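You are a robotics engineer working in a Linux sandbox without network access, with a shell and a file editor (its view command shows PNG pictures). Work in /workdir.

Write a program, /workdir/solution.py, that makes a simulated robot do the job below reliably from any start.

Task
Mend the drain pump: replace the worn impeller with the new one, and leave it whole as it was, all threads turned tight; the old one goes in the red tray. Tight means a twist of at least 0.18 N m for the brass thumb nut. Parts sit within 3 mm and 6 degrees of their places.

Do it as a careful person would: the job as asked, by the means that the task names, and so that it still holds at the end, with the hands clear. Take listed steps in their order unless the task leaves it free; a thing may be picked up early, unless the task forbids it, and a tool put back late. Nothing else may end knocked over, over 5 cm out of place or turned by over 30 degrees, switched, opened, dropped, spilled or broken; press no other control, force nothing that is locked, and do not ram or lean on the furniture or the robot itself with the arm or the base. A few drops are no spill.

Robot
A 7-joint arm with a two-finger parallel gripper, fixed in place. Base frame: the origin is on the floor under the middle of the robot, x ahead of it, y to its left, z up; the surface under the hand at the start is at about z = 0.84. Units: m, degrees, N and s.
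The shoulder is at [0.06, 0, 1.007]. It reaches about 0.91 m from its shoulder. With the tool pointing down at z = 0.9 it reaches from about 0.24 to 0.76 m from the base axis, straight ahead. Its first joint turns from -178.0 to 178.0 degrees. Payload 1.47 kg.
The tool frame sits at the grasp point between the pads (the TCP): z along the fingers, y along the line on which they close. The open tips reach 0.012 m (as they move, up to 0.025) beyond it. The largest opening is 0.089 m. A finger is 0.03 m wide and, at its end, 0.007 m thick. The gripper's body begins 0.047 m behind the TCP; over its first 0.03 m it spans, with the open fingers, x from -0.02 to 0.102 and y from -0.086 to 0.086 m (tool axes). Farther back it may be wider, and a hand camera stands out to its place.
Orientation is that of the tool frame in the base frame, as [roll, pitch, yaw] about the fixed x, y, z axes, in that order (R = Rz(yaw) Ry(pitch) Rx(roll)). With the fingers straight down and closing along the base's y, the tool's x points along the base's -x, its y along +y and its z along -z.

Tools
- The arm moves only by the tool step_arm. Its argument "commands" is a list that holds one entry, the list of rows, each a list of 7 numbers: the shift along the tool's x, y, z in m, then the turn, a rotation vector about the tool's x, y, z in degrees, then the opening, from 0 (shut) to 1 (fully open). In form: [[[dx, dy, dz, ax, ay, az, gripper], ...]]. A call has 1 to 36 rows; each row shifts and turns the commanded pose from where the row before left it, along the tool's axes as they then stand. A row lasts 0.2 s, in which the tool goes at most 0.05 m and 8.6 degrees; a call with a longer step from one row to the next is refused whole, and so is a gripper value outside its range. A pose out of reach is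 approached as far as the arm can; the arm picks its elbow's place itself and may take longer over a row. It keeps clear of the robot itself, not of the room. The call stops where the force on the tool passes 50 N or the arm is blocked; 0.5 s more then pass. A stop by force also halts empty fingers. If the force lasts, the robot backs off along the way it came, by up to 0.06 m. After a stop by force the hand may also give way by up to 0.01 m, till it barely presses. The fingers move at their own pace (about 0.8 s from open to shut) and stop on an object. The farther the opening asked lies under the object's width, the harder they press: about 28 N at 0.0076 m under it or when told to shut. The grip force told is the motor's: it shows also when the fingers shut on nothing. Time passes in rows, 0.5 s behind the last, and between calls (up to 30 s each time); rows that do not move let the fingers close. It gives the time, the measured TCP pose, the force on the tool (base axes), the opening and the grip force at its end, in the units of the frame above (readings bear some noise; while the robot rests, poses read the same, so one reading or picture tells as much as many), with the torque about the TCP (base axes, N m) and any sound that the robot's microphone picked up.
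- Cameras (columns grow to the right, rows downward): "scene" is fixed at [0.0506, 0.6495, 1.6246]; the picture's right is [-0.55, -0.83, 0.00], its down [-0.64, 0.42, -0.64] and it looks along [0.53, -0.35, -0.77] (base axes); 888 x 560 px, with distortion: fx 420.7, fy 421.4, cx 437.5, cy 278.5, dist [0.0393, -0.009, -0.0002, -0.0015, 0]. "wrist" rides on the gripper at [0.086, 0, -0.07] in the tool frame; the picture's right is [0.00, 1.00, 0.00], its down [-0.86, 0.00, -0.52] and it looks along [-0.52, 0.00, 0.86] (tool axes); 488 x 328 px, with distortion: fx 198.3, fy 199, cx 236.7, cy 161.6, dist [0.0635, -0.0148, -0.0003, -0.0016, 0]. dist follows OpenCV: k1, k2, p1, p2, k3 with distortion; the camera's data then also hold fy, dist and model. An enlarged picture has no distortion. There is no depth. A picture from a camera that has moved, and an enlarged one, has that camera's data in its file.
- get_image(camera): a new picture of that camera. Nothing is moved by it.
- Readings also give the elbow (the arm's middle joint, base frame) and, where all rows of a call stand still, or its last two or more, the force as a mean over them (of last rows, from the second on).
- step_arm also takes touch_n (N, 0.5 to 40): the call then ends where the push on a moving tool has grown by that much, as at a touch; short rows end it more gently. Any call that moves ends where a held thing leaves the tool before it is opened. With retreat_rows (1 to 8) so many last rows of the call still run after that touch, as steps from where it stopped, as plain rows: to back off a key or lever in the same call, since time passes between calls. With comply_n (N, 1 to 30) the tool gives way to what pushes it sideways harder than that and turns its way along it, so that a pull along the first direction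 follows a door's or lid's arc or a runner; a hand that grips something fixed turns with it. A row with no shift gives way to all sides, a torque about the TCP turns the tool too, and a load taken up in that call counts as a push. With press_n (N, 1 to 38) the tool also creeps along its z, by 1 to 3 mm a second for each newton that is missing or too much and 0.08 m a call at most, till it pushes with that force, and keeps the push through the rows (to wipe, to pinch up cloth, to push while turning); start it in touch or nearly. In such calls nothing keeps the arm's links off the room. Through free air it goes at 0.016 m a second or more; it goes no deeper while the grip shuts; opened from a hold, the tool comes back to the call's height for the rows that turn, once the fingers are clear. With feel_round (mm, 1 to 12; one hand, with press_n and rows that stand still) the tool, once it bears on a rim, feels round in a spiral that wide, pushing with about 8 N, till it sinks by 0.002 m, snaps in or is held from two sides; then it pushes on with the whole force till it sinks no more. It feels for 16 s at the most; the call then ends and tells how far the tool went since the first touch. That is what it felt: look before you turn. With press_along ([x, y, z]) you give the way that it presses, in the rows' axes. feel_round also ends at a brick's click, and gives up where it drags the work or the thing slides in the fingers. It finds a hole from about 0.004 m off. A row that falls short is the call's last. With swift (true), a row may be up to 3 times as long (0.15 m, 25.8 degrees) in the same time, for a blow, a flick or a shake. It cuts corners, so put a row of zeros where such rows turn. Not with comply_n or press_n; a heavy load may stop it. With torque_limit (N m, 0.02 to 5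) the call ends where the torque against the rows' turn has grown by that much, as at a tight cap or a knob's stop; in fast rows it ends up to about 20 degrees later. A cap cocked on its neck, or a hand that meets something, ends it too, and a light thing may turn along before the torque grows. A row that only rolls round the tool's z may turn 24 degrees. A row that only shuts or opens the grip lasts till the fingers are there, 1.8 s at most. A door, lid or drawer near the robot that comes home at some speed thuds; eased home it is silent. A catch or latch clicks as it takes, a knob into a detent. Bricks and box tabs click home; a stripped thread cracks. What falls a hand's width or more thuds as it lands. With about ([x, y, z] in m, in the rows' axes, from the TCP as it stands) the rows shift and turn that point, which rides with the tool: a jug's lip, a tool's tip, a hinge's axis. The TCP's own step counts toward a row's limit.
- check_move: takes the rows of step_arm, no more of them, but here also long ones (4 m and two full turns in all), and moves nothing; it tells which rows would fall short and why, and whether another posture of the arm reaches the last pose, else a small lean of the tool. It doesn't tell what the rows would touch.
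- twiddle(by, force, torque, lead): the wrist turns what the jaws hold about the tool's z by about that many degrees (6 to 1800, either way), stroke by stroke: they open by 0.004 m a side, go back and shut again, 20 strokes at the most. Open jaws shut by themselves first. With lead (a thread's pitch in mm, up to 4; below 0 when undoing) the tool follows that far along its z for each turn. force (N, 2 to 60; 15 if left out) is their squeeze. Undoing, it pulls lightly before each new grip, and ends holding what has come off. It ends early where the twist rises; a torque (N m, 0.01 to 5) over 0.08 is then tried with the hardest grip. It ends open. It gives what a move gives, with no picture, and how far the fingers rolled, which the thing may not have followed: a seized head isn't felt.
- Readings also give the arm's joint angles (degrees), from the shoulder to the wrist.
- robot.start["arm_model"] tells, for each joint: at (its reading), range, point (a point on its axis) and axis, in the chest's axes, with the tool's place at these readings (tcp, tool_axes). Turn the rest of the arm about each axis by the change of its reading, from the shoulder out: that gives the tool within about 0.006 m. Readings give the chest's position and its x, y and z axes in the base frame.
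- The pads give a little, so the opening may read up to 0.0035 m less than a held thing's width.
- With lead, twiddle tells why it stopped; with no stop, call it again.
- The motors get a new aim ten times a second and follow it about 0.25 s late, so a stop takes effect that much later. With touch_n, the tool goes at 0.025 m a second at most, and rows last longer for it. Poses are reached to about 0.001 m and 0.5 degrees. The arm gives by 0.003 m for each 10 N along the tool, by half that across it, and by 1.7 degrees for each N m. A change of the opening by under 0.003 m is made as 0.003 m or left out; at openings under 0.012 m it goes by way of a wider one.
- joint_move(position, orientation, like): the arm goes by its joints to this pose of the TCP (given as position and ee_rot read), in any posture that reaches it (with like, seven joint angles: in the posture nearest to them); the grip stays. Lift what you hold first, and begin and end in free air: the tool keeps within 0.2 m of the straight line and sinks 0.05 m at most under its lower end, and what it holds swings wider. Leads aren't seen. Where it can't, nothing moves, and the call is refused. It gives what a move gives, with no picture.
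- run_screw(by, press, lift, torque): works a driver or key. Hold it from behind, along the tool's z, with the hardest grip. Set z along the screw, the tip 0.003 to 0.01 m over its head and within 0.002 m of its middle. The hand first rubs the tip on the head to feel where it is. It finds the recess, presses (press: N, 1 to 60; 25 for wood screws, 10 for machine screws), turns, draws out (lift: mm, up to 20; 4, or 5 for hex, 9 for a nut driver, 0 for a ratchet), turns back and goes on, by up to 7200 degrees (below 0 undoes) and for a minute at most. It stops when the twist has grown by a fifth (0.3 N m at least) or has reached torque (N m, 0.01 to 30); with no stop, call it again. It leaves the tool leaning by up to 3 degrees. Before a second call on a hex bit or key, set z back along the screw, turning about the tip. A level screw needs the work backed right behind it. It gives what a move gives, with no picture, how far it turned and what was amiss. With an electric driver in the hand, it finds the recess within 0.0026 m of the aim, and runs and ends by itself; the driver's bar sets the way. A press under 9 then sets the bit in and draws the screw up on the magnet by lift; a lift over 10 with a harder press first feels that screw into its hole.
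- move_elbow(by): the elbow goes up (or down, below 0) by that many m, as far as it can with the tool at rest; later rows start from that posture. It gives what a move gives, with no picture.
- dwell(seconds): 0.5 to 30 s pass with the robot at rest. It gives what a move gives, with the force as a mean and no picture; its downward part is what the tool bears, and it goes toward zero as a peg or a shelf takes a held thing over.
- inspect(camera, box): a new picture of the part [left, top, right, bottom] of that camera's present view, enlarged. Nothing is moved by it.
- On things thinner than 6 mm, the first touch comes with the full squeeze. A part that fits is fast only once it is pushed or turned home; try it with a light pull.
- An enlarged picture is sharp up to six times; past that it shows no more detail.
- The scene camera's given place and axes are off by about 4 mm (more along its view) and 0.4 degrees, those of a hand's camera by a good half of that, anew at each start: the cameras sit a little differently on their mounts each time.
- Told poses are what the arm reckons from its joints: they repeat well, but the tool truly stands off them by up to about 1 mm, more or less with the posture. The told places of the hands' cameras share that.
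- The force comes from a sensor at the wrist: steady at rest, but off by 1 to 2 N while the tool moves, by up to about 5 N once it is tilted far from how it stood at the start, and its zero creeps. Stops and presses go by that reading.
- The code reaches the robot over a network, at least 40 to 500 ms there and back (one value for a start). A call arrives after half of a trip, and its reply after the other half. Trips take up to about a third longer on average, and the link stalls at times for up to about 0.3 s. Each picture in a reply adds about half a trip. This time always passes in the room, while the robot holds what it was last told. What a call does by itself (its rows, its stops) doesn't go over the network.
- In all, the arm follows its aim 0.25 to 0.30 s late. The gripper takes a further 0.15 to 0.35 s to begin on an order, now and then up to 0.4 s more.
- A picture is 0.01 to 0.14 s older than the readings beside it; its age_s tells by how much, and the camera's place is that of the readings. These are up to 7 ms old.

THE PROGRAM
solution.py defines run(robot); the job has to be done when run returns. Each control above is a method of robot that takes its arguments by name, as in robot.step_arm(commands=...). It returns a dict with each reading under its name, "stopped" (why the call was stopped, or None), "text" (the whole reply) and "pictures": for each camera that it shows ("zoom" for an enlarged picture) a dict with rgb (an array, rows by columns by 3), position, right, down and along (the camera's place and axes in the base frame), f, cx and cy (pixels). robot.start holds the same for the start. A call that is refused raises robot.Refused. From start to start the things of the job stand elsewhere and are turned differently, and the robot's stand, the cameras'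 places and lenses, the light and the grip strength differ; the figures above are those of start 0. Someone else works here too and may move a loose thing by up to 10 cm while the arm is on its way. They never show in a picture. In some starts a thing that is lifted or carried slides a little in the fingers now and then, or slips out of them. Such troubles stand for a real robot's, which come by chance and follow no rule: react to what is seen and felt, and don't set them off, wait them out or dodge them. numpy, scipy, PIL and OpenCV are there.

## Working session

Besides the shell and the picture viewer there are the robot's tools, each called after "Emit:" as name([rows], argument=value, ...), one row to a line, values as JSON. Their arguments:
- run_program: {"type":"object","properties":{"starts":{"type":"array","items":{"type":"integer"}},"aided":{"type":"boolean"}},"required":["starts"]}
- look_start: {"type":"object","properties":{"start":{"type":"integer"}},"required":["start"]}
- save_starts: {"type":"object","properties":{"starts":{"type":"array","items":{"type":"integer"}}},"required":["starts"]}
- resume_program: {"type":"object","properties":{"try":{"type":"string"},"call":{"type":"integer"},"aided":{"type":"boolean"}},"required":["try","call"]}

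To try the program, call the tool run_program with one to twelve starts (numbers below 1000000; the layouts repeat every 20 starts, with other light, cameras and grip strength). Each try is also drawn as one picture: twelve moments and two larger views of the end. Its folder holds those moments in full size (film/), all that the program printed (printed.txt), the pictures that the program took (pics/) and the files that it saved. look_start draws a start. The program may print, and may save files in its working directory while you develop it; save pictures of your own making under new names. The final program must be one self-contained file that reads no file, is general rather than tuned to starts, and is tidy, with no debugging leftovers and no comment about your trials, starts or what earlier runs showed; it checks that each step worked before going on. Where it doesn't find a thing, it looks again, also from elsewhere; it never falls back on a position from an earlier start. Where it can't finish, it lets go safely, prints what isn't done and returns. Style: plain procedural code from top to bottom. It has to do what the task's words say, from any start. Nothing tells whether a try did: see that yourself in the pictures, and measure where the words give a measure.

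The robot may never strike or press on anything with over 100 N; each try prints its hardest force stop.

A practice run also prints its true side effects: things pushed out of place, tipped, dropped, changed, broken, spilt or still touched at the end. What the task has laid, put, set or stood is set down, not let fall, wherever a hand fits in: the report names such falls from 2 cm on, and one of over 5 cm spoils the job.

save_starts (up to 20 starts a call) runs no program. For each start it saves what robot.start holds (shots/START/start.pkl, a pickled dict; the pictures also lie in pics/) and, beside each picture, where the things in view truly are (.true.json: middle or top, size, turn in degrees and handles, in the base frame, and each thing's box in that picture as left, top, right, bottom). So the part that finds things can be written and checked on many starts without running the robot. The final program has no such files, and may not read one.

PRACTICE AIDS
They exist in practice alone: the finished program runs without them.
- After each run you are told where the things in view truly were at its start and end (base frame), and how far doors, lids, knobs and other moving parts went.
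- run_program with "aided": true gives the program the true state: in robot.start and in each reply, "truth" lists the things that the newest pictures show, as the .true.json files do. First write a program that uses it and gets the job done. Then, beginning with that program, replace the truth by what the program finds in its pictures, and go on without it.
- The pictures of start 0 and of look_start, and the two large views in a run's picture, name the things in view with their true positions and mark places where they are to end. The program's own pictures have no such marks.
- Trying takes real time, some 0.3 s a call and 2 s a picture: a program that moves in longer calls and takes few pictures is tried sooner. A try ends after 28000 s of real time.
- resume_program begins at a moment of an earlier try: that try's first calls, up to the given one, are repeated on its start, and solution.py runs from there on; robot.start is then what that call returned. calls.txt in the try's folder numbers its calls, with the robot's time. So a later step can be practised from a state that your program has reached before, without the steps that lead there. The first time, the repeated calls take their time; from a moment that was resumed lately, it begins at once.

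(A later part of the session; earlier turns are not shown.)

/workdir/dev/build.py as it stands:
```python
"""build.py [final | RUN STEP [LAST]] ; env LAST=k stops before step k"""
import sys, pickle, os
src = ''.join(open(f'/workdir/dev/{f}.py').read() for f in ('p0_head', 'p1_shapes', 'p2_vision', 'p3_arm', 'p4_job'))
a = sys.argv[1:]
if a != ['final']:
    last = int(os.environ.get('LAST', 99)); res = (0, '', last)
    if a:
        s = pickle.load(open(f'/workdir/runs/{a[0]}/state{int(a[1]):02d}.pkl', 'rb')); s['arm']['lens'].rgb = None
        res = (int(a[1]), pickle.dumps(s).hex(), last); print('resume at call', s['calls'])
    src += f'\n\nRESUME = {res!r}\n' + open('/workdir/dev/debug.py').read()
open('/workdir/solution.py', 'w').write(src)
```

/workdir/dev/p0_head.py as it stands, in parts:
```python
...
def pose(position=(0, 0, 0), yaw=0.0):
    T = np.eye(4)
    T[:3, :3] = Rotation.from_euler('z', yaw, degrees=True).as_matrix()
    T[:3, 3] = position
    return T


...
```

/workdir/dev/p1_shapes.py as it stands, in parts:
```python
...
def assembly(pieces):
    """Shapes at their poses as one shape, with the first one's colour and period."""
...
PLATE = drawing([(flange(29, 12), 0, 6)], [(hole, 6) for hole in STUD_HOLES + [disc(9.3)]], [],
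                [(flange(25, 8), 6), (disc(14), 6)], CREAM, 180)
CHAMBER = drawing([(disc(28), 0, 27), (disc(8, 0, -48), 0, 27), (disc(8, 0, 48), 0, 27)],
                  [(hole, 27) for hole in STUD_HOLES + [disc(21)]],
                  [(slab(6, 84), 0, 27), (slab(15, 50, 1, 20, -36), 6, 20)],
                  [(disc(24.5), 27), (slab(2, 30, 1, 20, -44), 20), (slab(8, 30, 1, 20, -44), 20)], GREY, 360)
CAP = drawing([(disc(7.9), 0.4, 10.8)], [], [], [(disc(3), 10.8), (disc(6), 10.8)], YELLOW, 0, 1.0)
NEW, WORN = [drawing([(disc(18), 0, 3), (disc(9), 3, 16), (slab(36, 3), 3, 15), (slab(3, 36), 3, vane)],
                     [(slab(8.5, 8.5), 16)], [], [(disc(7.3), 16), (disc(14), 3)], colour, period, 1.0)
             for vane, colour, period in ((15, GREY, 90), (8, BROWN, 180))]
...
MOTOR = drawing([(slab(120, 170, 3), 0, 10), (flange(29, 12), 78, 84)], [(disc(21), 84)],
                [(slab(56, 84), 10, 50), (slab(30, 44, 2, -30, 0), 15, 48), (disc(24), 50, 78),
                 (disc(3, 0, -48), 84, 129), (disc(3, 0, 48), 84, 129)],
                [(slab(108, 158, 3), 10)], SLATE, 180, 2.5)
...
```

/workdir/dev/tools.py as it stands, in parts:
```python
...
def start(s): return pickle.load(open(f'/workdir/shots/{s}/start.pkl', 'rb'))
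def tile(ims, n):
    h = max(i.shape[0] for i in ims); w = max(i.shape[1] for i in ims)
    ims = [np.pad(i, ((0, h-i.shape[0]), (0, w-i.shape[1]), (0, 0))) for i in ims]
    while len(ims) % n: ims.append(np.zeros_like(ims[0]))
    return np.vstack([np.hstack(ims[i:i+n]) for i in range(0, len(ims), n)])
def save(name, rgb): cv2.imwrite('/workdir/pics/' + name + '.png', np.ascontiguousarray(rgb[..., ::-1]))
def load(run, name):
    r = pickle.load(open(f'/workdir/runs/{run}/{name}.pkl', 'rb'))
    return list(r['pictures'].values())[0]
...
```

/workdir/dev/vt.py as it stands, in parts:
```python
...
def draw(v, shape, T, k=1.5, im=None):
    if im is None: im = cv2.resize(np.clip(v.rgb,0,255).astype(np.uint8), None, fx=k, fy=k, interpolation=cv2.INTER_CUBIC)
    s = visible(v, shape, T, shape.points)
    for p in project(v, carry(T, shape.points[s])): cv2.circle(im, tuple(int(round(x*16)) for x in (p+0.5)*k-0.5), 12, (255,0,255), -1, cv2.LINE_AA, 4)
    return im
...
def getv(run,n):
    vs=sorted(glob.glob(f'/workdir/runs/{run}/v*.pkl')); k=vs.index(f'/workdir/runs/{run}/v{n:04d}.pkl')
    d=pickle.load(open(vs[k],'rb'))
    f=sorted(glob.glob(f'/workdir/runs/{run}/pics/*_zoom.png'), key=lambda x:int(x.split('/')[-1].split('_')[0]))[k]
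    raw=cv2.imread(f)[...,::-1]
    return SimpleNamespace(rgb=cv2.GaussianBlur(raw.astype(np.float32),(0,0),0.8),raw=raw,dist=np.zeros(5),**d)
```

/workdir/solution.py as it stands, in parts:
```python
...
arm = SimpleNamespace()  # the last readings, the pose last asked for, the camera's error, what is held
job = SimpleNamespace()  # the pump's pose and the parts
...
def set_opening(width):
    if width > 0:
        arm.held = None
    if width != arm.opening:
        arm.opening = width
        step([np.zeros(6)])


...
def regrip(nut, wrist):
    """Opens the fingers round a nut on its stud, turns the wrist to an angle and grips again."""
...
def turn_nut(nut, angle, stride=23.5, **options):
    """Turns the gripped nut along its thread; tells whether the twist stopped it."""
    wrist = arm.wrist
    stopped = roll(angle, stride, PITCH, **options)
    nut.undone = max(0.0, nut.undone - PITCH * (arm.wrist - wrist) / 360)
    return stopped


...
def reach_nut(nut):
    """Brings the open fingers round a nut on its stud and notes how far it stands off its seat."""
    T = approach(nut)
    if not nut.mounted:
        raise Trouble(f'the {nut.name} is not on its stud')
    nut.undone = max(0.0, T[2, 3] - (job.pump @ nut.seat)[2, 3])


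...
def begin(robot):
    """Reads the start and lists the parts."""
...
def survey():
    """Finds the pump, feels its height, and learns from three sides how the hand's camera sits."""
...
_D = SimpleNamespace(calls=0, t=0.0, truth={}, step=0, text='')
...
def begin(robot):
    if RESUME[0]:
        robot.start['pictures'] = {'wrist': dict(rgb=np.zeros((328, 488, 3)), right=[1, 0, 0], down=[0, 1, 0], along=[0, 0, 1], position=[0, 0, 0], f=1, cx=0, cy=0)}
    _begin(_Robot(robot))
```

```bash
cd /workdir/dev; grep -h -o "heard: [a-z, ]*" ../runs/015_*/log.txt | sort | uniq -c; for s in 1 2 3 7 8 12; do echo == $s; awk '/STEP 8 /,/STEP 10 /' ../runs/015_start$s/log.txt | grep "touch_n': \(24\|30\|40\)\|heard" | cut -c1-150; done
cat >> build.py <<'E'
if os.environ.get('EXP'): open('/workdir/solution.py', 'a').write('\n\n' + open(f"/workdir/dev/exp_{os.environ['EXP']}.py").read())
E
cat > exp_tight.py <<'E'
def run(robot):
    begin(robot)
    survey()
    nut = job.nuts[0]
    reach_nut(nut)
    def yaw(): 
        c = [t for t in _D.truth if 'nut' in t['name'] and 'centre' in t]
        return min(c, key=lambda t: np.linalg.norm(np.array(t['centre'][:2]) - arm.tool[:2, 3]))['yaw'] if c else None
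    regrip(nut, 0.0)
    def sweep(d, n):
        out = []
        for k in range(n):
            turn_nut(nut, d)
            out.append('%d:%.2f/%.1f' % (arm.wrist, arm.idle_twist - arm.twist, arm.width * 1000))
        arm.robot.inspect(camera='wrist', box=[100, 100, 400, 320])
        print(' '.join(out), 'yaw', yaw())
    print('force', arm.robot.dwell(seconds=0.5)['gripper_force'])
    sweep(-4, 15)
    for _ in range(5): sweep(3, 10)
    set_opening(nut.opening)
E
EXP=tight python build.py
```

```text
     10 heard: pop
      8 heard: snap
      1 heard: thud
== 1
 350  553.1    . step 22 {'touch_n': 24} p [530.2, 170.8, 952.1] q7 66.7 F [-5.8, -2.7, 21.1] Tz -0.03 w 0.0276  
 361  571.6    . step 31 {'touch_n': 30} p [529.7, 171.1, 962.6] q7 66.7 F [-0.4, -0.7, 0.7] Tz 0.02 w 0.012 STOP ['stops so far: 1, the hardest at 50
 400  619.9    . step 11 {'touch_n': 24} p [530.0, 171.1, 965.2] q7 112.1 F [-6.8, -2.0, 19.6] Tz 0.02 w 0.0156  ['stops so far: 1, the hardest at 50 
 405  634.0    . step 31 {'touch_n': 30} p [530.7, 170.1, 975.4] q7 111.9 F [-1.7, -1.0, 4.3] Tz 0.02 w 0.0 STOP ['stops so far: 1, the hardest at 50 
== 2
 354  615.7    . step 22 {'touch_n': 24} p [577.8, 119.9, 952.4] q7 69.2 F [0.4, 0.1, 0.5] Tz 0.04 w 0.0275 STOP ["stopped in row 22: the force on the
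 365  635.0    . step 31 {'touch_n': 30} p [578.2, 118.8, 962.4] q7 68.1 F [-1.9, -0.6, 4.2] Tz 0.02 w 0.0048 STOP ["stopped in row 30: the force on t
 403  688.1    . step 11 {'touch_n': 24} p [578.0, 120.2, 964.8] q7 113.0 F [-5.6, 0.0, 20.3] Tz 0.01 w 0.0156  
 414  709.1    . step 31 {'touch_n': 30} p [578.2, 119.8, 973.8] q7 112.1 F [-0.9, 0.0, 1.9] Tz 0.03 w 0.0 STOP ['heard: snap', "stopped in row 31: th
== 3
 354  588.2    . step 22 {'touch_n': 24} p [580.1, -80.0, 952.5] q7 40.8 F [-0.2, 1.6, 0.6] Tz 0.03 w 0.0276 STOP ["stopped in row 22: the force on th
 365  606.9    . step 31 {'touch_n': 30} p [580.1, -79.4, 962.1] q7 40.5 F [-2.0, 2.9, 3.6] Tz 0.01 w 0.008 STOP ["stopped in row 30: the force on the
 404  658.5    . step 12 {'touch_n': 24} p [580.2, -78.9, 964.5] q7 84.5 F [-10.8, 4.5, 19.7] Tz -0.01 w 0.0156  
 414  678.0    . step 31 {'touch_n': 30} p [580.2, -78.7, 973.9] q7 84.1 F [-2.1, 2.2, 3.2] Tz 0.01 w 0.0 STOP ['heard: snap', "stopped in row 31: the
== 7
 336  533.6    . step 22 {'touch_n': 24} p [577.9, 219.8, 961.4] q7 62.8 F [0.3, 0.4, -0.2] Tz 0.0 w 0.0276 STOP ["stopped in row 19: the force on the
 341  545.9    . step 31 {'touch_n': 30} p [578.2, 219.8, 962.1] q7 62.9 F [-0.9, -0.2, 2.3] Tz -0.02 w 0.0081 STOP ["stopped in row 31: the force on 
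 375  587.8    . step 12 {'touch_n': 24} p [577.9, 221.7, 964.0] q7 107.1 F [-4.0, 1.3, 14.0] Tz -0.03 w 0.0155  ['heard: snap']
 386  606.6    . step 31 {'touch_n': 30} p [578.5, 219.0, 974.1] q7 107.3 F [-1.2, -0.1, 2.4] Tz -0.01 w 0.0 STOP ["stopped in row 31: the force on th
== 8
 350  623.2    . step 22 {'touch_n': 24} p [528.7, 268.6, 966.1] q7 87.6 F [-1.3, -1.0, -0.3] Tz 0.01 w 0.0276 STOP ["stopped in row 13: the force on 
 361  642.6    . step 31 {'touch_n': 30} p [529.2, 269.5, 962.0] q7 87.3 F [-0.8, 0.3, 2.2] Tz 0.03 w 0.0129 STOP ["stopped in row 31: the force on th
 395  692.9    . step 12 {'touch_n': 24} p [528.4, 270.2, 964.4] q7 131.5 F [0.5, -0.2, 0.8] Tz 0.01 w 0.0157 STOP ["stopped in row 12: the force on t
 406  712.9    . step 31 {'touch_n': 30} p [528.4, 268.4, 973.7] q7 130.4 F [-1.6, -1.5, 3.4] Tz 0.01 w 0.0 STOP ['heard: snap', "stopped in row 30: t
== 12
 336  599.0    . step 22 {'touch_n': 24} p [627.6, 119.9, 952.3] q7 76.0 F [0.1, -0.8, 1.3] Tz 0.02 w 0.0276 STOP ["stopped in row 22: the force on th
 347  618.5    . step 31 {'touch_n': 30} p [627.6, 119.7, 962.5] q7 75.4 F [-1.6, -2.0, 4.2] Tz 0.01 w 0.0048 STOP ["stopped in row 30: the force on t
 387  674.8    . step 12 {'touch_n': 24} p [627.6, 120.6, 964.9] q7 119.5 F [-9.2, -4.1, 20.0] Tz -0.02 w 0.0155  ['heard: snap']
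 398  695.9    . step 31 {'touch_n': 30} p [627.0, 121.0, 973.9] q7 118.0 F [-0.2, -0.4, 2.6] Tz 0.01 w 0.0 STOP ["stopped in row 31: the force on the
```

Emit:
run_program(starts=[6,12], aided=true)

```text
start 6: the program ran to its end; ended at 106 s after 108 calls; force stops 0; side effects: none; picture: runs/016_start6/film.png
truly, at the start (base frame, m): new impeller middle [0.51, 0.47, 0.852], turned -70.0 degrees; red pump gasket middle [0.53, 0.27, 0.921], turned -90.0 degrees; grey pump chamber middle [0.53, 0.268, 0.937], turned -90.0 degrees; cream wear plate middle [0.53, 0.27, 0.954], turned -90.0 degrees; blue pump cover middle [0.53, 0.27, 0.97], turned -90.0 degrees; brass thumb nut middle [0.53, 0.318, 0.973], turned -90.0 degrees; brass thumb nut middle [0.53, 0.222, 0.973], turned -90.0 degrees; pump scrap top [0.533, 0.082, 0.844], turned -90.0 degrees; drain pump motor middle [0.53, 0.27, 0.905], turned -90.0 degrees; green spares tray middle [0.51, 0.47, 0.847], turned -90.0 degrees; red tray middle [0.533, 0.082, 0.852], turned -90.0 degrees
truly, at the end (base frame, m): new impeller middle [0.51, 0.47, 0.852], turned -70.0 degrees; red pump gasket middle [0.53, 0.27, 0.921], turned -90.0 degrees; grey pump chamber middle [0.53, 0.268, 0.937], turned -90.0 degrees; cream wear plate middle [0.53, 0.27, 0.954], turned -90.0 degrees; blue pump cover middle [0.53, 0.27, 0.97], turned -90.0 degrees; brass thumb nut middle [0.53, 0.318, 0.973], turned -111.0 degrees; brass thumb nut middle [0.53, 0.222, 0.973], turned -90.0 degrees; pump scrap top [0.533, 0.082, 0.844], turned -90.0 degrees; drain pump motor middle [0.53, 0.27, 0.905], turned -90.0 degrees; green spares tray middle [0.51, 0.47, 0.847], turned -90.0 degrees; red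 tray middle [0.533, 0.082, 0.852], turned -90.0 degrees; press stud middle [0.63, 0.57, 0.842], turned 90.0 degrees; sponge middle [0.78, 0.45, 0.856]; press stud middle [0.63, 0.605, 0.842], turned 90.0 degrees; drain pump leaflet middle [0.855, 0.172, 0.973], turned -90.0 degrees; press stud middle [0.63, 0.64, 0.842], turned 90.0 degrees
truly, parts that move: spray bottle trigger turns from 0 (shut) to 20 (open) degrees: -0 at the start, -0 to -0 on the way, -0 at the end; stud press lever turns from 0 (shut) to 38 (open) degrees: -0 at the start, -0 to -0 on the way, -0 at the end
force 28.0
-1:0.11/26.7 -5:0.04/26.7 -8:0.08/26.7 -12:0.02/26.7 -16:0.01/26.7 -20:0.00/26.7 -24:0.05/26.7 -28:0.02/26.7 -33:0.02/26.7 -37:0.04/26.7 -40:0.03/26.7 -44:0.04/26.7 -48:0.03/26.7 -52:0.02/26.7 -56:0.04/26.7 yaw -30.0
-53:-0.02/26.7 -51:-0.03/26.7 -48:-0.02/26.7 -45:-0.03/26.7 -42:-0.04/26.7 -39:-0.04/26.7 -36:-0.03/26.7 -33:-0.05/26.7 -30:-0.04/26.7 -27:-0.05/26.7 yaw -60.0
-24:-0.06/26.7 -21:-0.06/26.7 -18:-0.02/26.7 -15:-0.08/26.7 -12:-0.03/26.7 -9:-0.09/26.7 -6:-0.09/26.7 -3:-0.13/26.7 -1:-0.11/26.7 2:-0.10/26.7 yaw -90.0
4:-0.18/26.7 7:-0.17/26.7 10:-0.18/26.7 13:-0.22/26.7 16:-0.23/26.7 19:-0.19/26.7 22:-0.11/26.7 25:-0.08/26.5 28:0.01/26.5 31:-0.25/26.0 yaw -101.0
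34:-0.26/26.0 37:-0.29/26.5 39:-0.36/26.5 42:-0.40/26.5 45:-0.35/26.7 48:-0.26/26.7 51:-0.24/26.7 54:-0.14/26.7 57:-0.05/26.7 60:-0.16/26.7 yaw -110.0
63:-0.11/26.5 66:-0.07/26.5 69:-0.19/26.0 72:-0.34/26.5 74:-0.36/26.5 77:-0.25/26.7 80:-0.29/26.7 83:-0.21/26.7 86:-0.22/26.7 89:-0.15/26.7 yaw -111.0

start 12: the program ran to its end; ended at 134 s after 107 calls; force stops 0; side effects: none; picture: runs/016_start12/film.png
truly, at the start (base frame, m): new impeller middle [0.61, 0.32, 0.852], turned -70.0 degrees; red pump gasket middle [0.63, 0.12, 0.921], turned -90.0 degrees; grey pump chamber middle [0.63, 0.118, 0.937], turned -90.0 degrees; cream wear plate middle [0.63, 0.12, 0.954], turned -90.0 degrees; blue pump cover middle [0.63, 0.12, 0.97], turned -90.0 degrees; brass thumb nut middle [0.63, 0.168, 0.973], turned -90.0 degrees; brass thumb nut middle [0.63, 0.072, 0.973], turned -90.0 degrees; pump scrap top [0.616, -0.061, 0.844], turned -88.0 degrees; red tray middle [0.616, -0.061, 0.852], turned -88.0 degrees; drain pump motor middle [0.63, 0.12, 0.905], turned -90.0 degrees
truly, at the end (base frame, m): new impeller middle [0.61, 0.32, 0.852], turned -70.0 degrees; red pump gasket middle [0.63, 0.12, 0.921], turned -90.0 degrees; grey pump chamber middle [0.63, 0.118, 0.937], turned -90.0 degrees; cream wear plate middle [0.63, 0.12, 0.954], turned -90.0 degrees; blue pump cover middle [0.63, 0.12, 0.97], turned -90.0 degrees; yellow shaft cap middle [0.63, 0.12, 0.944], turned -90.0 degrees; brass thumb nut middle [0.63, 0.168, 0.973], turned -113.0 degrees; brass thumb nut middle [0.63, 0.072, 0.973], turned -90.0 degrees; pump scrap top [0.616, -0.061, 0.844], turned -88.0 degrees; drain pump motor middle [0.63, 0.12, 0.905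], turned -90.0 degrees; green spares tray middle [0.61, 0.32, 0.847], turned -90.0 degrees; red tray middle [0.616, -0.061, 0.852], turned -88.0 degrees; press stud middle [0.73, 0.42, 0.842], turned 90.0 degrees; sponge middle [0.88, 0.3, 0.856]; press stud middle [0.73, 0.455, 0.842], turned 90.0 degrees; drain pump leaflet middle [0.943, 0.025, 0.973], turned -90.0 degrees
truly, parts that move: spray bottle trigger turns from 0 (shut) to 20 (open) degrees: -0 at the start, -0 to -0 on the way, -0 at the end; stud press lever turns from 0 (shut) to 38 (open) degrees: -0 at the start, -0 to -0 on the way, -0 at the end
force 27.6
0:0.08/26.5 -3:0.05/26.5 -6:0.06/26.5 -10:0.07/26.5 -14:0.05/26.5 -18:0.05/26.5 -22:0.03/26.5 -26:0.03/26.5 -29:0.00/26.5 -33:0.02/26.5 -37:0.02/26.5 -41:0.04/26.5 -45:0.03/26.5 -48:0.02/26.5 -52:0.03/26.5 yaw -30.0
-50:-0.02/26.5 -47:-0.03/26.5 -44:-0.01/26.5 -41:-0.04/26.5 -38:-0.04/26.5 -35:-0.04/26.5 -33:-0.04/26.5 -30:-0.03/26.5 -27:-0.04/26.5 -24:-0.04/26.5 yaw -59.0
-22:-0.04/26.5 -19:-0.03/26.5 -16:-0.04/26.5 -13:-0.06/26.5 -10:-0.06/26.5 -7:-0.03/26.5 -4:-0.06/26.5 -2:-0.05/26.5 0:-0.05/26.5 3:-0.14/26.5 yaw -86.0
6:-0.16/26.5 9:-0.17/26.0 11:-0.17/26.0 14:-0.21/26.0 17:-0.25/26.0 20:-0.25/26.0 23:-0.26/26.0 25:-0.26/26.5 28:-0.38/26.5 31:-0.33/26.5 yaw -110.0
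34:-0.33/26.5 37:-0.34/26.7 41:-0.24/26.7 44:-0.22/26.7 47:-0.18/26.7 50:-0.17/26.7 52:-0.12/26.7 55:-0.05/26.5 58:-0.23/26.0 61:-0.32/26.5 yaw -112.0
63:-0.34/26.5 66:-0.31/26.7 69:-0.30/26.7 72:-0.25/26.7 76:-0.10/26.7 78:-0.18/26.7 81:-0.14/26.7 84:-0.06/26.5 87:-0.15/26.5 89:-0.32/26.0 yaw -113.0
```

```bash
cd /workdir/dev; cat > t6.py <<'E'
from vt import *
S=assembly([(MOTOR,pose()),(NEW,pose([0,0,.081])),(CAP,pose([0,0,.098])),(CHAMBER,pose([0,0,.084])),(PLATE,pose([0,0,.111]))])
ims=[]
for n,T in ((554,pose([.4939,-.3256,.8405],-45.4)),(556,pose([.4939,-.3256,.8405],-45.4)),(556,pose([.4963,-.3239,.8403],-45.1))):
    v=getv('015_start5',n); print(v.rgb.shape)
    ims.append(draw(v,S,T,1.5))
ims.append(cv2.resize(v.raw,None,fx=1.5,fy=1.5))
save('t',tile(ims,2))
s=start(0); print(json.dumps(s['arm_model'],default=lambda a:np.round(a,3).tolist())[:1500])
E
python t6.py
```

```text
(327, 488, 3)
(327, 488, 3)
(327, 488, 3)
{"at": [-51.57, -7.22, 27.04, 95.43, 3.28, 91.05, 155.31], "range": [[-175.0, 175.0], [-116.0, 118.0], [-175.0, 175.0], [-3.0, 181.0], [-175.0, 175.0], [-95.0, 178.0], [-175.0, 175.0]], "point": [[0.06, 0.0, 0.0], [0.06, 0.0, 0.0], [0.0371, 0.0289, 0.2907], [0.0846, 0.0073, 0.2966], [0.3965, -0.1309, 0.3799], [0.3965, -0.1309, 0.3799], [0.4655, -0.1626, 0.2829]], "axis": [[0.0, 0.0, 1.0], [0.7833, 0.6216, 0.0], [-0.0781, 0.0985, 0.9921], [0.4174, 0.9069, -0.0571], [0.9087, -0.4171, 0.0175], [0.4172, 0.9088, 0.0], [-0.0007, 0.0003, -1.0]], "slides": [false, false, false, false, false, false, false], "tcp": [0.4654, -0.1626, 0.1331], "tool_axes": [[-1.0, -0.0005, 0.0007], [-0.0005, 1.0, 0.0003], [-0.0007, 0.0003, -1.0]]}
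```

View /workdir/pics/t.png

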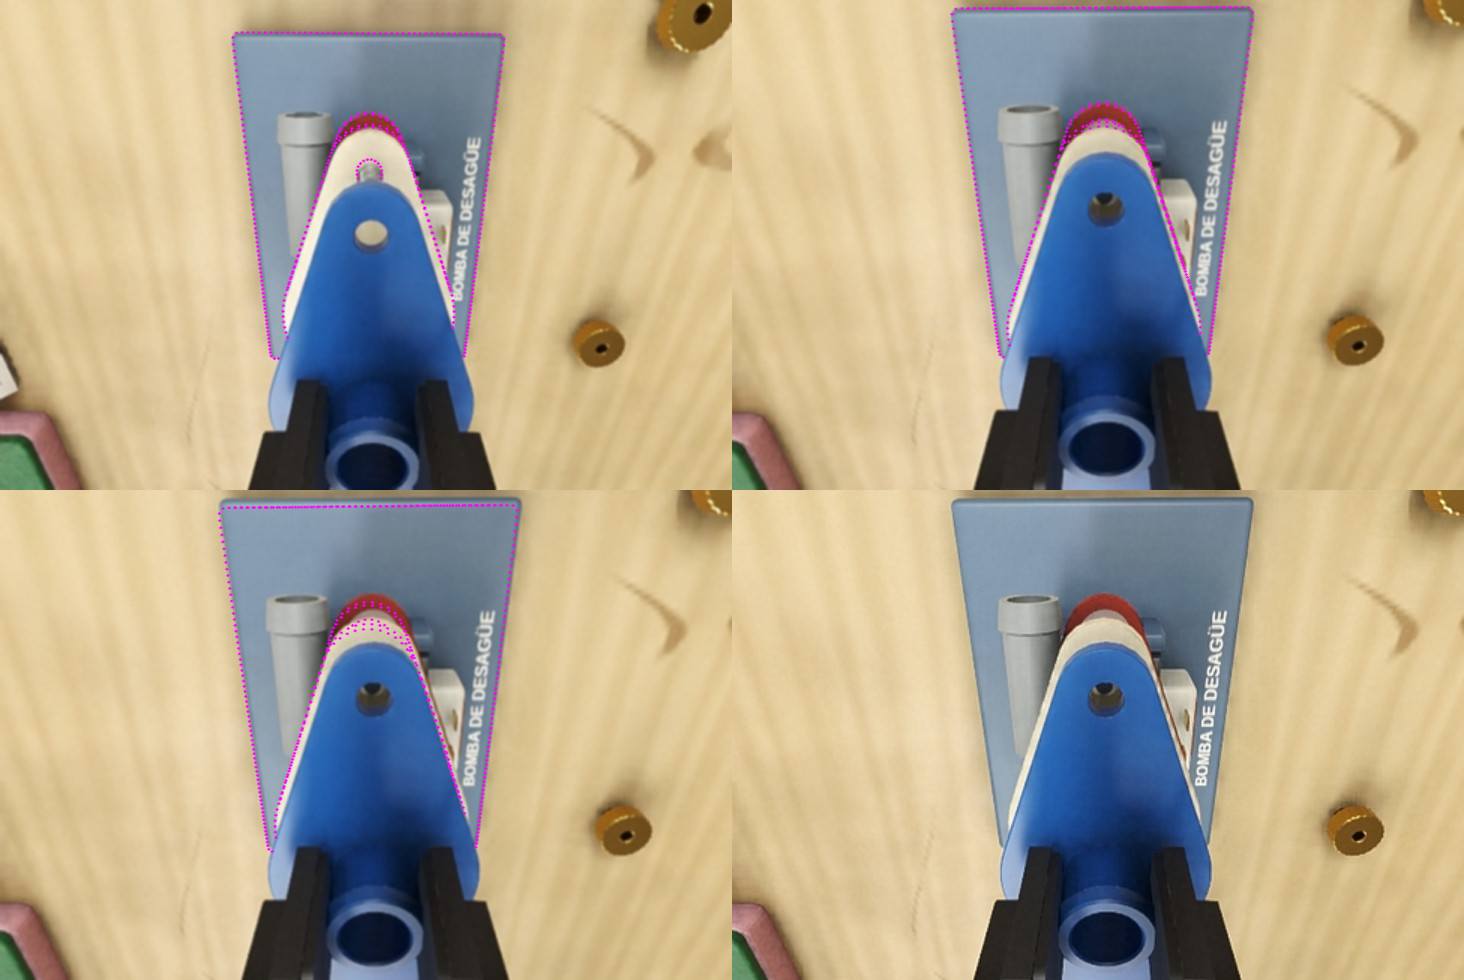

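```bash
cd /workdir/dev; python - <<'E'
import pickle,glob
d=pickle.load(open('/workdir/runs/015_start6/v0416.pkl','rb'))
for t in d['truth'][:3]: print(t)
E
grep -h "touch_n': 7}" ../runs/015_*/log.txt | grep -c STOP; grep -h "touch_n': 7}" ../runs/015_*/log.txt | wc -l; for s in 1 2 3; do grep -m1 -B9 -A14 "is not where it was" ../runs/015_start$s/log.txt | grep -v "step 1  p" | cut -c1-140 | head -14; echo; done
```

```text
{'name': 'new impeller', 'centre': [0.528, 0.269, 0.929], 'size': [0.036, 0.036, 0.016], 'yaw': -90.0, 'tilt': 0, 'foot_top_z': [0.921, 0.937]}
{'name': 'red pump gasket', 'centre': [0.528, 0.268, 0.921], 'size': [0.12, 0.058, 0.006], 'yaw': -90.0, 'tilt': 0, 'foot_top_z': [0.918, 0.924]}
{'name': 'grey pump chamber', 'centre': [0.287, 0.498, 0.853], 'size': [0.117, 0.056, 0.027], 'yaw': -95.0, 'tilt': 0, 'foot_top_z': [0.84, 0.867]}
0
29
 484  734.4   fit cover L (307.1 -30.5 839.9 | 0.2 l0.0) q1.00 p1.00 TRUE [0.307, -0.031] [0.84, 0.866] y0.0 t0 
 487  741.9    . step 3 {'touch_n': 5} p [307.1, -31.2, 935.7] q7 82.5 F [0.2, -0.8, 0.5] Tz 0.01 w 0.0361  ['stops so far: 1, the hardest a
 488  741.9   fit cover U (306.7 -30.1 839.8 | 0.2 l0.0) q0.96 p1.00 TRUE [0.307, -0.031] [0.84, 0.866] y0.0 t0 
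 488  741.9   fit cover L (306.7 -30.2 839.9 | 0.2 l0.0) q0.96 p1.00 TRUE [0.307, -0.031] [0.84, 0.866] y0.0 t0 
 489  744.1    . step 1 {'touch_n': 5} p [306.6, -31.0, 905.0] q7 82.5 F [0.1, -0.5, 0.2] Tz 0.02 w 0.0361  ['stops so far: 1, the hardest a
 490  744.1   fit cover U (311.7 -25.8 839.2 | -9.0 l0.0) q0.24 p0.24 TRUE [0.327, 0.026] [0.84, 0.866] y0.0 t0 
 490  744.1   fit cover L (311.7 -26.4 839.9 | -8.8 l0.0) q0.22 p0.24 TRUE [0.327, 0.026] [0.84, 0.866] y0.0 t0 
 490  744.1 TROUBLE the cover is not where it was
 491  746.2    . step 6  p [306.4, -31.0, 1030.8] q7 82.8 F [0.1, -0.6, 0.1] Tz 0.02 w 0.0361  ['stops so far: 1, the hardest at 50 N']
 493  747.1   fit cover U (319.8 -5.5 839.5 | -17.5 l0.0) q0.24 p0.56 TRUE [0.327, 0.026] [0.84, 0.866] y0.0 t0 
 493  747.1   fit cover L (319.8 -5.6 839.9 | -17.4 l0.0) q0.22 p0.56 TRUE [0.327, 0.026] [0.84, 0.866] y0.0 t0 
 494  750.5    . step 11  p [307.0, -30.8, 1120.1] q7 13.4 F [0.1, -1.0, 0.2] Tz 0.02 w 0.0361  ['stops so far: 1, the hardest at 50 N']
 495  750.5   fit cover U (327.6 26.4 837.2 | 0.5 l0.0) q0.97 p1.00 TRUE [0.327, 0.026] [0.84, 0.866] y0.0 t0 
 495  750.5   fit cover U (327.8 15.1 839.6 | -6.8 l0.0) q0.38 p0.75 TRUE [0.327, 0.026] [0.84, 0.866] y0.0 t0 

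 464  782.3   fit plate U (355.9 178.8 840.1 | -0.2 l0.0) q0.98 p1.00 TRUE [0.356, 0.179] [0.84, 0.846] y0.0 t0 
 464  782.3   fit plate L (356.0 178.9 839.9 | -0.2 l0.0) q0.98 p1.00 TRUE [0.356, 0.179] [0.84, 0.846] y0.0 t0 
 466  789.2    . step 3 {'touch_n': 5} p [355.7, 178.7, 922.0] q7 100.4 F [0.4, 0.5, 0.1] Tz 0.02 w 0.07  
 467  789.2   fit plate U (355.9 179.0 840.1 | -0.2 l0.0) q0.98 p1.00 TRUE [0.356, 0.179] [0.84, 0.846] y0.0 t0 
 467  789.2   fit plate L (355.9 179.0 840.0 | -0.2 l0.0) q0.98 p1.00 TRUE [0.356, 0.179] [0.84, 0.846] y0.0 t0 
 468  791.7    . step 1 {'touch_n': 5} p [355.7, 179.1, 891.7] q7 101.1 F [0.2, 0.7, 0.2] Tz 0.03 w 0.07  
 469  791.7   fit plate U (345.4 188.8 839.4 | -2.3 l0.0) q0.14 p0.98 TRUE [0.385, 0.131] [0.84, 0.846] y0.0 t0 
 469  791.7   fit plate L (345.3 188.3 840.0 | -2.3 l0.0) q0.14 p0.98 TRUE [0.385, 0.131] [0.84, 0.846] y0.0 t0 
 469  791.7 TROUBLE the wear plate is not where it was
 470  794.2    . step 6  p [355.2, 179.1, 1029.5] q7 100.9 F [0.5, 0.4, -0.2] Tz 0.02 w 0.07  
 472  795.3   fit plate U (374.8 159.2 840.0 | -0.1 l0.0) q0.19 p1.00 TRUE [0.385, 0.131] [0.84, 0.846] y0.0 t0 
 472  795.3   fit plate L (374.8 159.2 839.9 | -0.1 l0.0) q0.19 p1.00 TRUE [0.385, 0.131] [0.84, 0.846] y0.0 t0 
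 473  799.8    . step 15  p [355.0, 179.4, 1119.8] q7 -3.4 F [0.2, 0.6, -0.3] Tz 0.03 w 0.07  
 474  799.8   fit plate U (385.5 131.0 838.8 | 0.3 l0.0) q0.97 p1.00 TRUE [0.385, 0.131] [0.84, 0.846] y0.0 t0 

 420  685.5   fit chamber L (355.6 124.8 840.1 | 0.5 l0.0) q0.95 p1.00 TRUE [0.355, 0.122] [0.84, 0.867] y0.0 t0 
 423  693.9    . step 3 {'touch_n': 5} p [355.3, 125.1, 929.8] q7 95.7 F [0.0, 1.8, 0.4] Tz 0.0 w 0.07  
 424  693.9   fit chamber U (355.6 125.0 839.5 | 0.4 l0.0) q0.90 p1.00 TRUE [0.355, 0.122] [0.84, 0.867] y0.0 t0 
 424  693.9   fit chamber L (355.6 124.7 840.0 | 0.4 l0.0) q0.90 p1.00 TRUE [0.355, 0.122] [0.84, 0.867] y0.0 t0 
 425  696.2    . step 1 {'touch_n': 5} p [354.8, 124.8, 899.9] q7 95.9 F [-0.2, 1.7, 0.0] Tz 0.0 w 0.07  
 426  696.2   fit chamber U (353.5 122.0 840.4 | 10.5 l0.0) q0.01 p0.00 TRUE [0.42, 0.108] [0.84, 0.867] y2.0 t0 
 426  696.2   fit chamber L (353.5 122.5 840.0 | 10.6 l0.0) q0.01 p0.00 TRUE [0.42, 0.108] [0.84, 0.867] y2.0 t0 
 426  696.2 TROUBLE the chamber is not where it was
 427  698.5    . step 6  p [355.3, 124.3, 1030.0] q7 96.0 F [0.2, 1.9, -0.2] Tz 0.0 w 0.07  
 429  699.5   fit chamber U (380.0 137.8 840.4 | 63.2 l0.0) q0.13 p0.66 TRUE [0.42, 0.108] [0.84, 0.867] y2.0 t0 
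 429  699.5   fit chamber L (380.1 138.0 840.1 | 63.1 l0.0) q0.13 p0.66 TRUE [0.42, 0.108] [0.84, 0.867] y2.0 t0 
 430  704.0    . step 14  p [355.2, 124.9, 1119.9] q7 -1.0 F [0.1, 1.7, 0.3] Tz 0.0 w 0.07  
 431  704.0   fit chamber U (420.4 111.1 838.2 | 2.4 l0.0) q0.86 p1.00 TRUE [0.42, 0.108] [0.84, 0.867] y2.0 t0 
 431  704.0   fit chamber U (409.3 109.6 839.3 | 16.1 l0.0) q0.40 p0.73 TRUE [0.42, 0.108] [0.84, 0.867] y2.0 t0 
```

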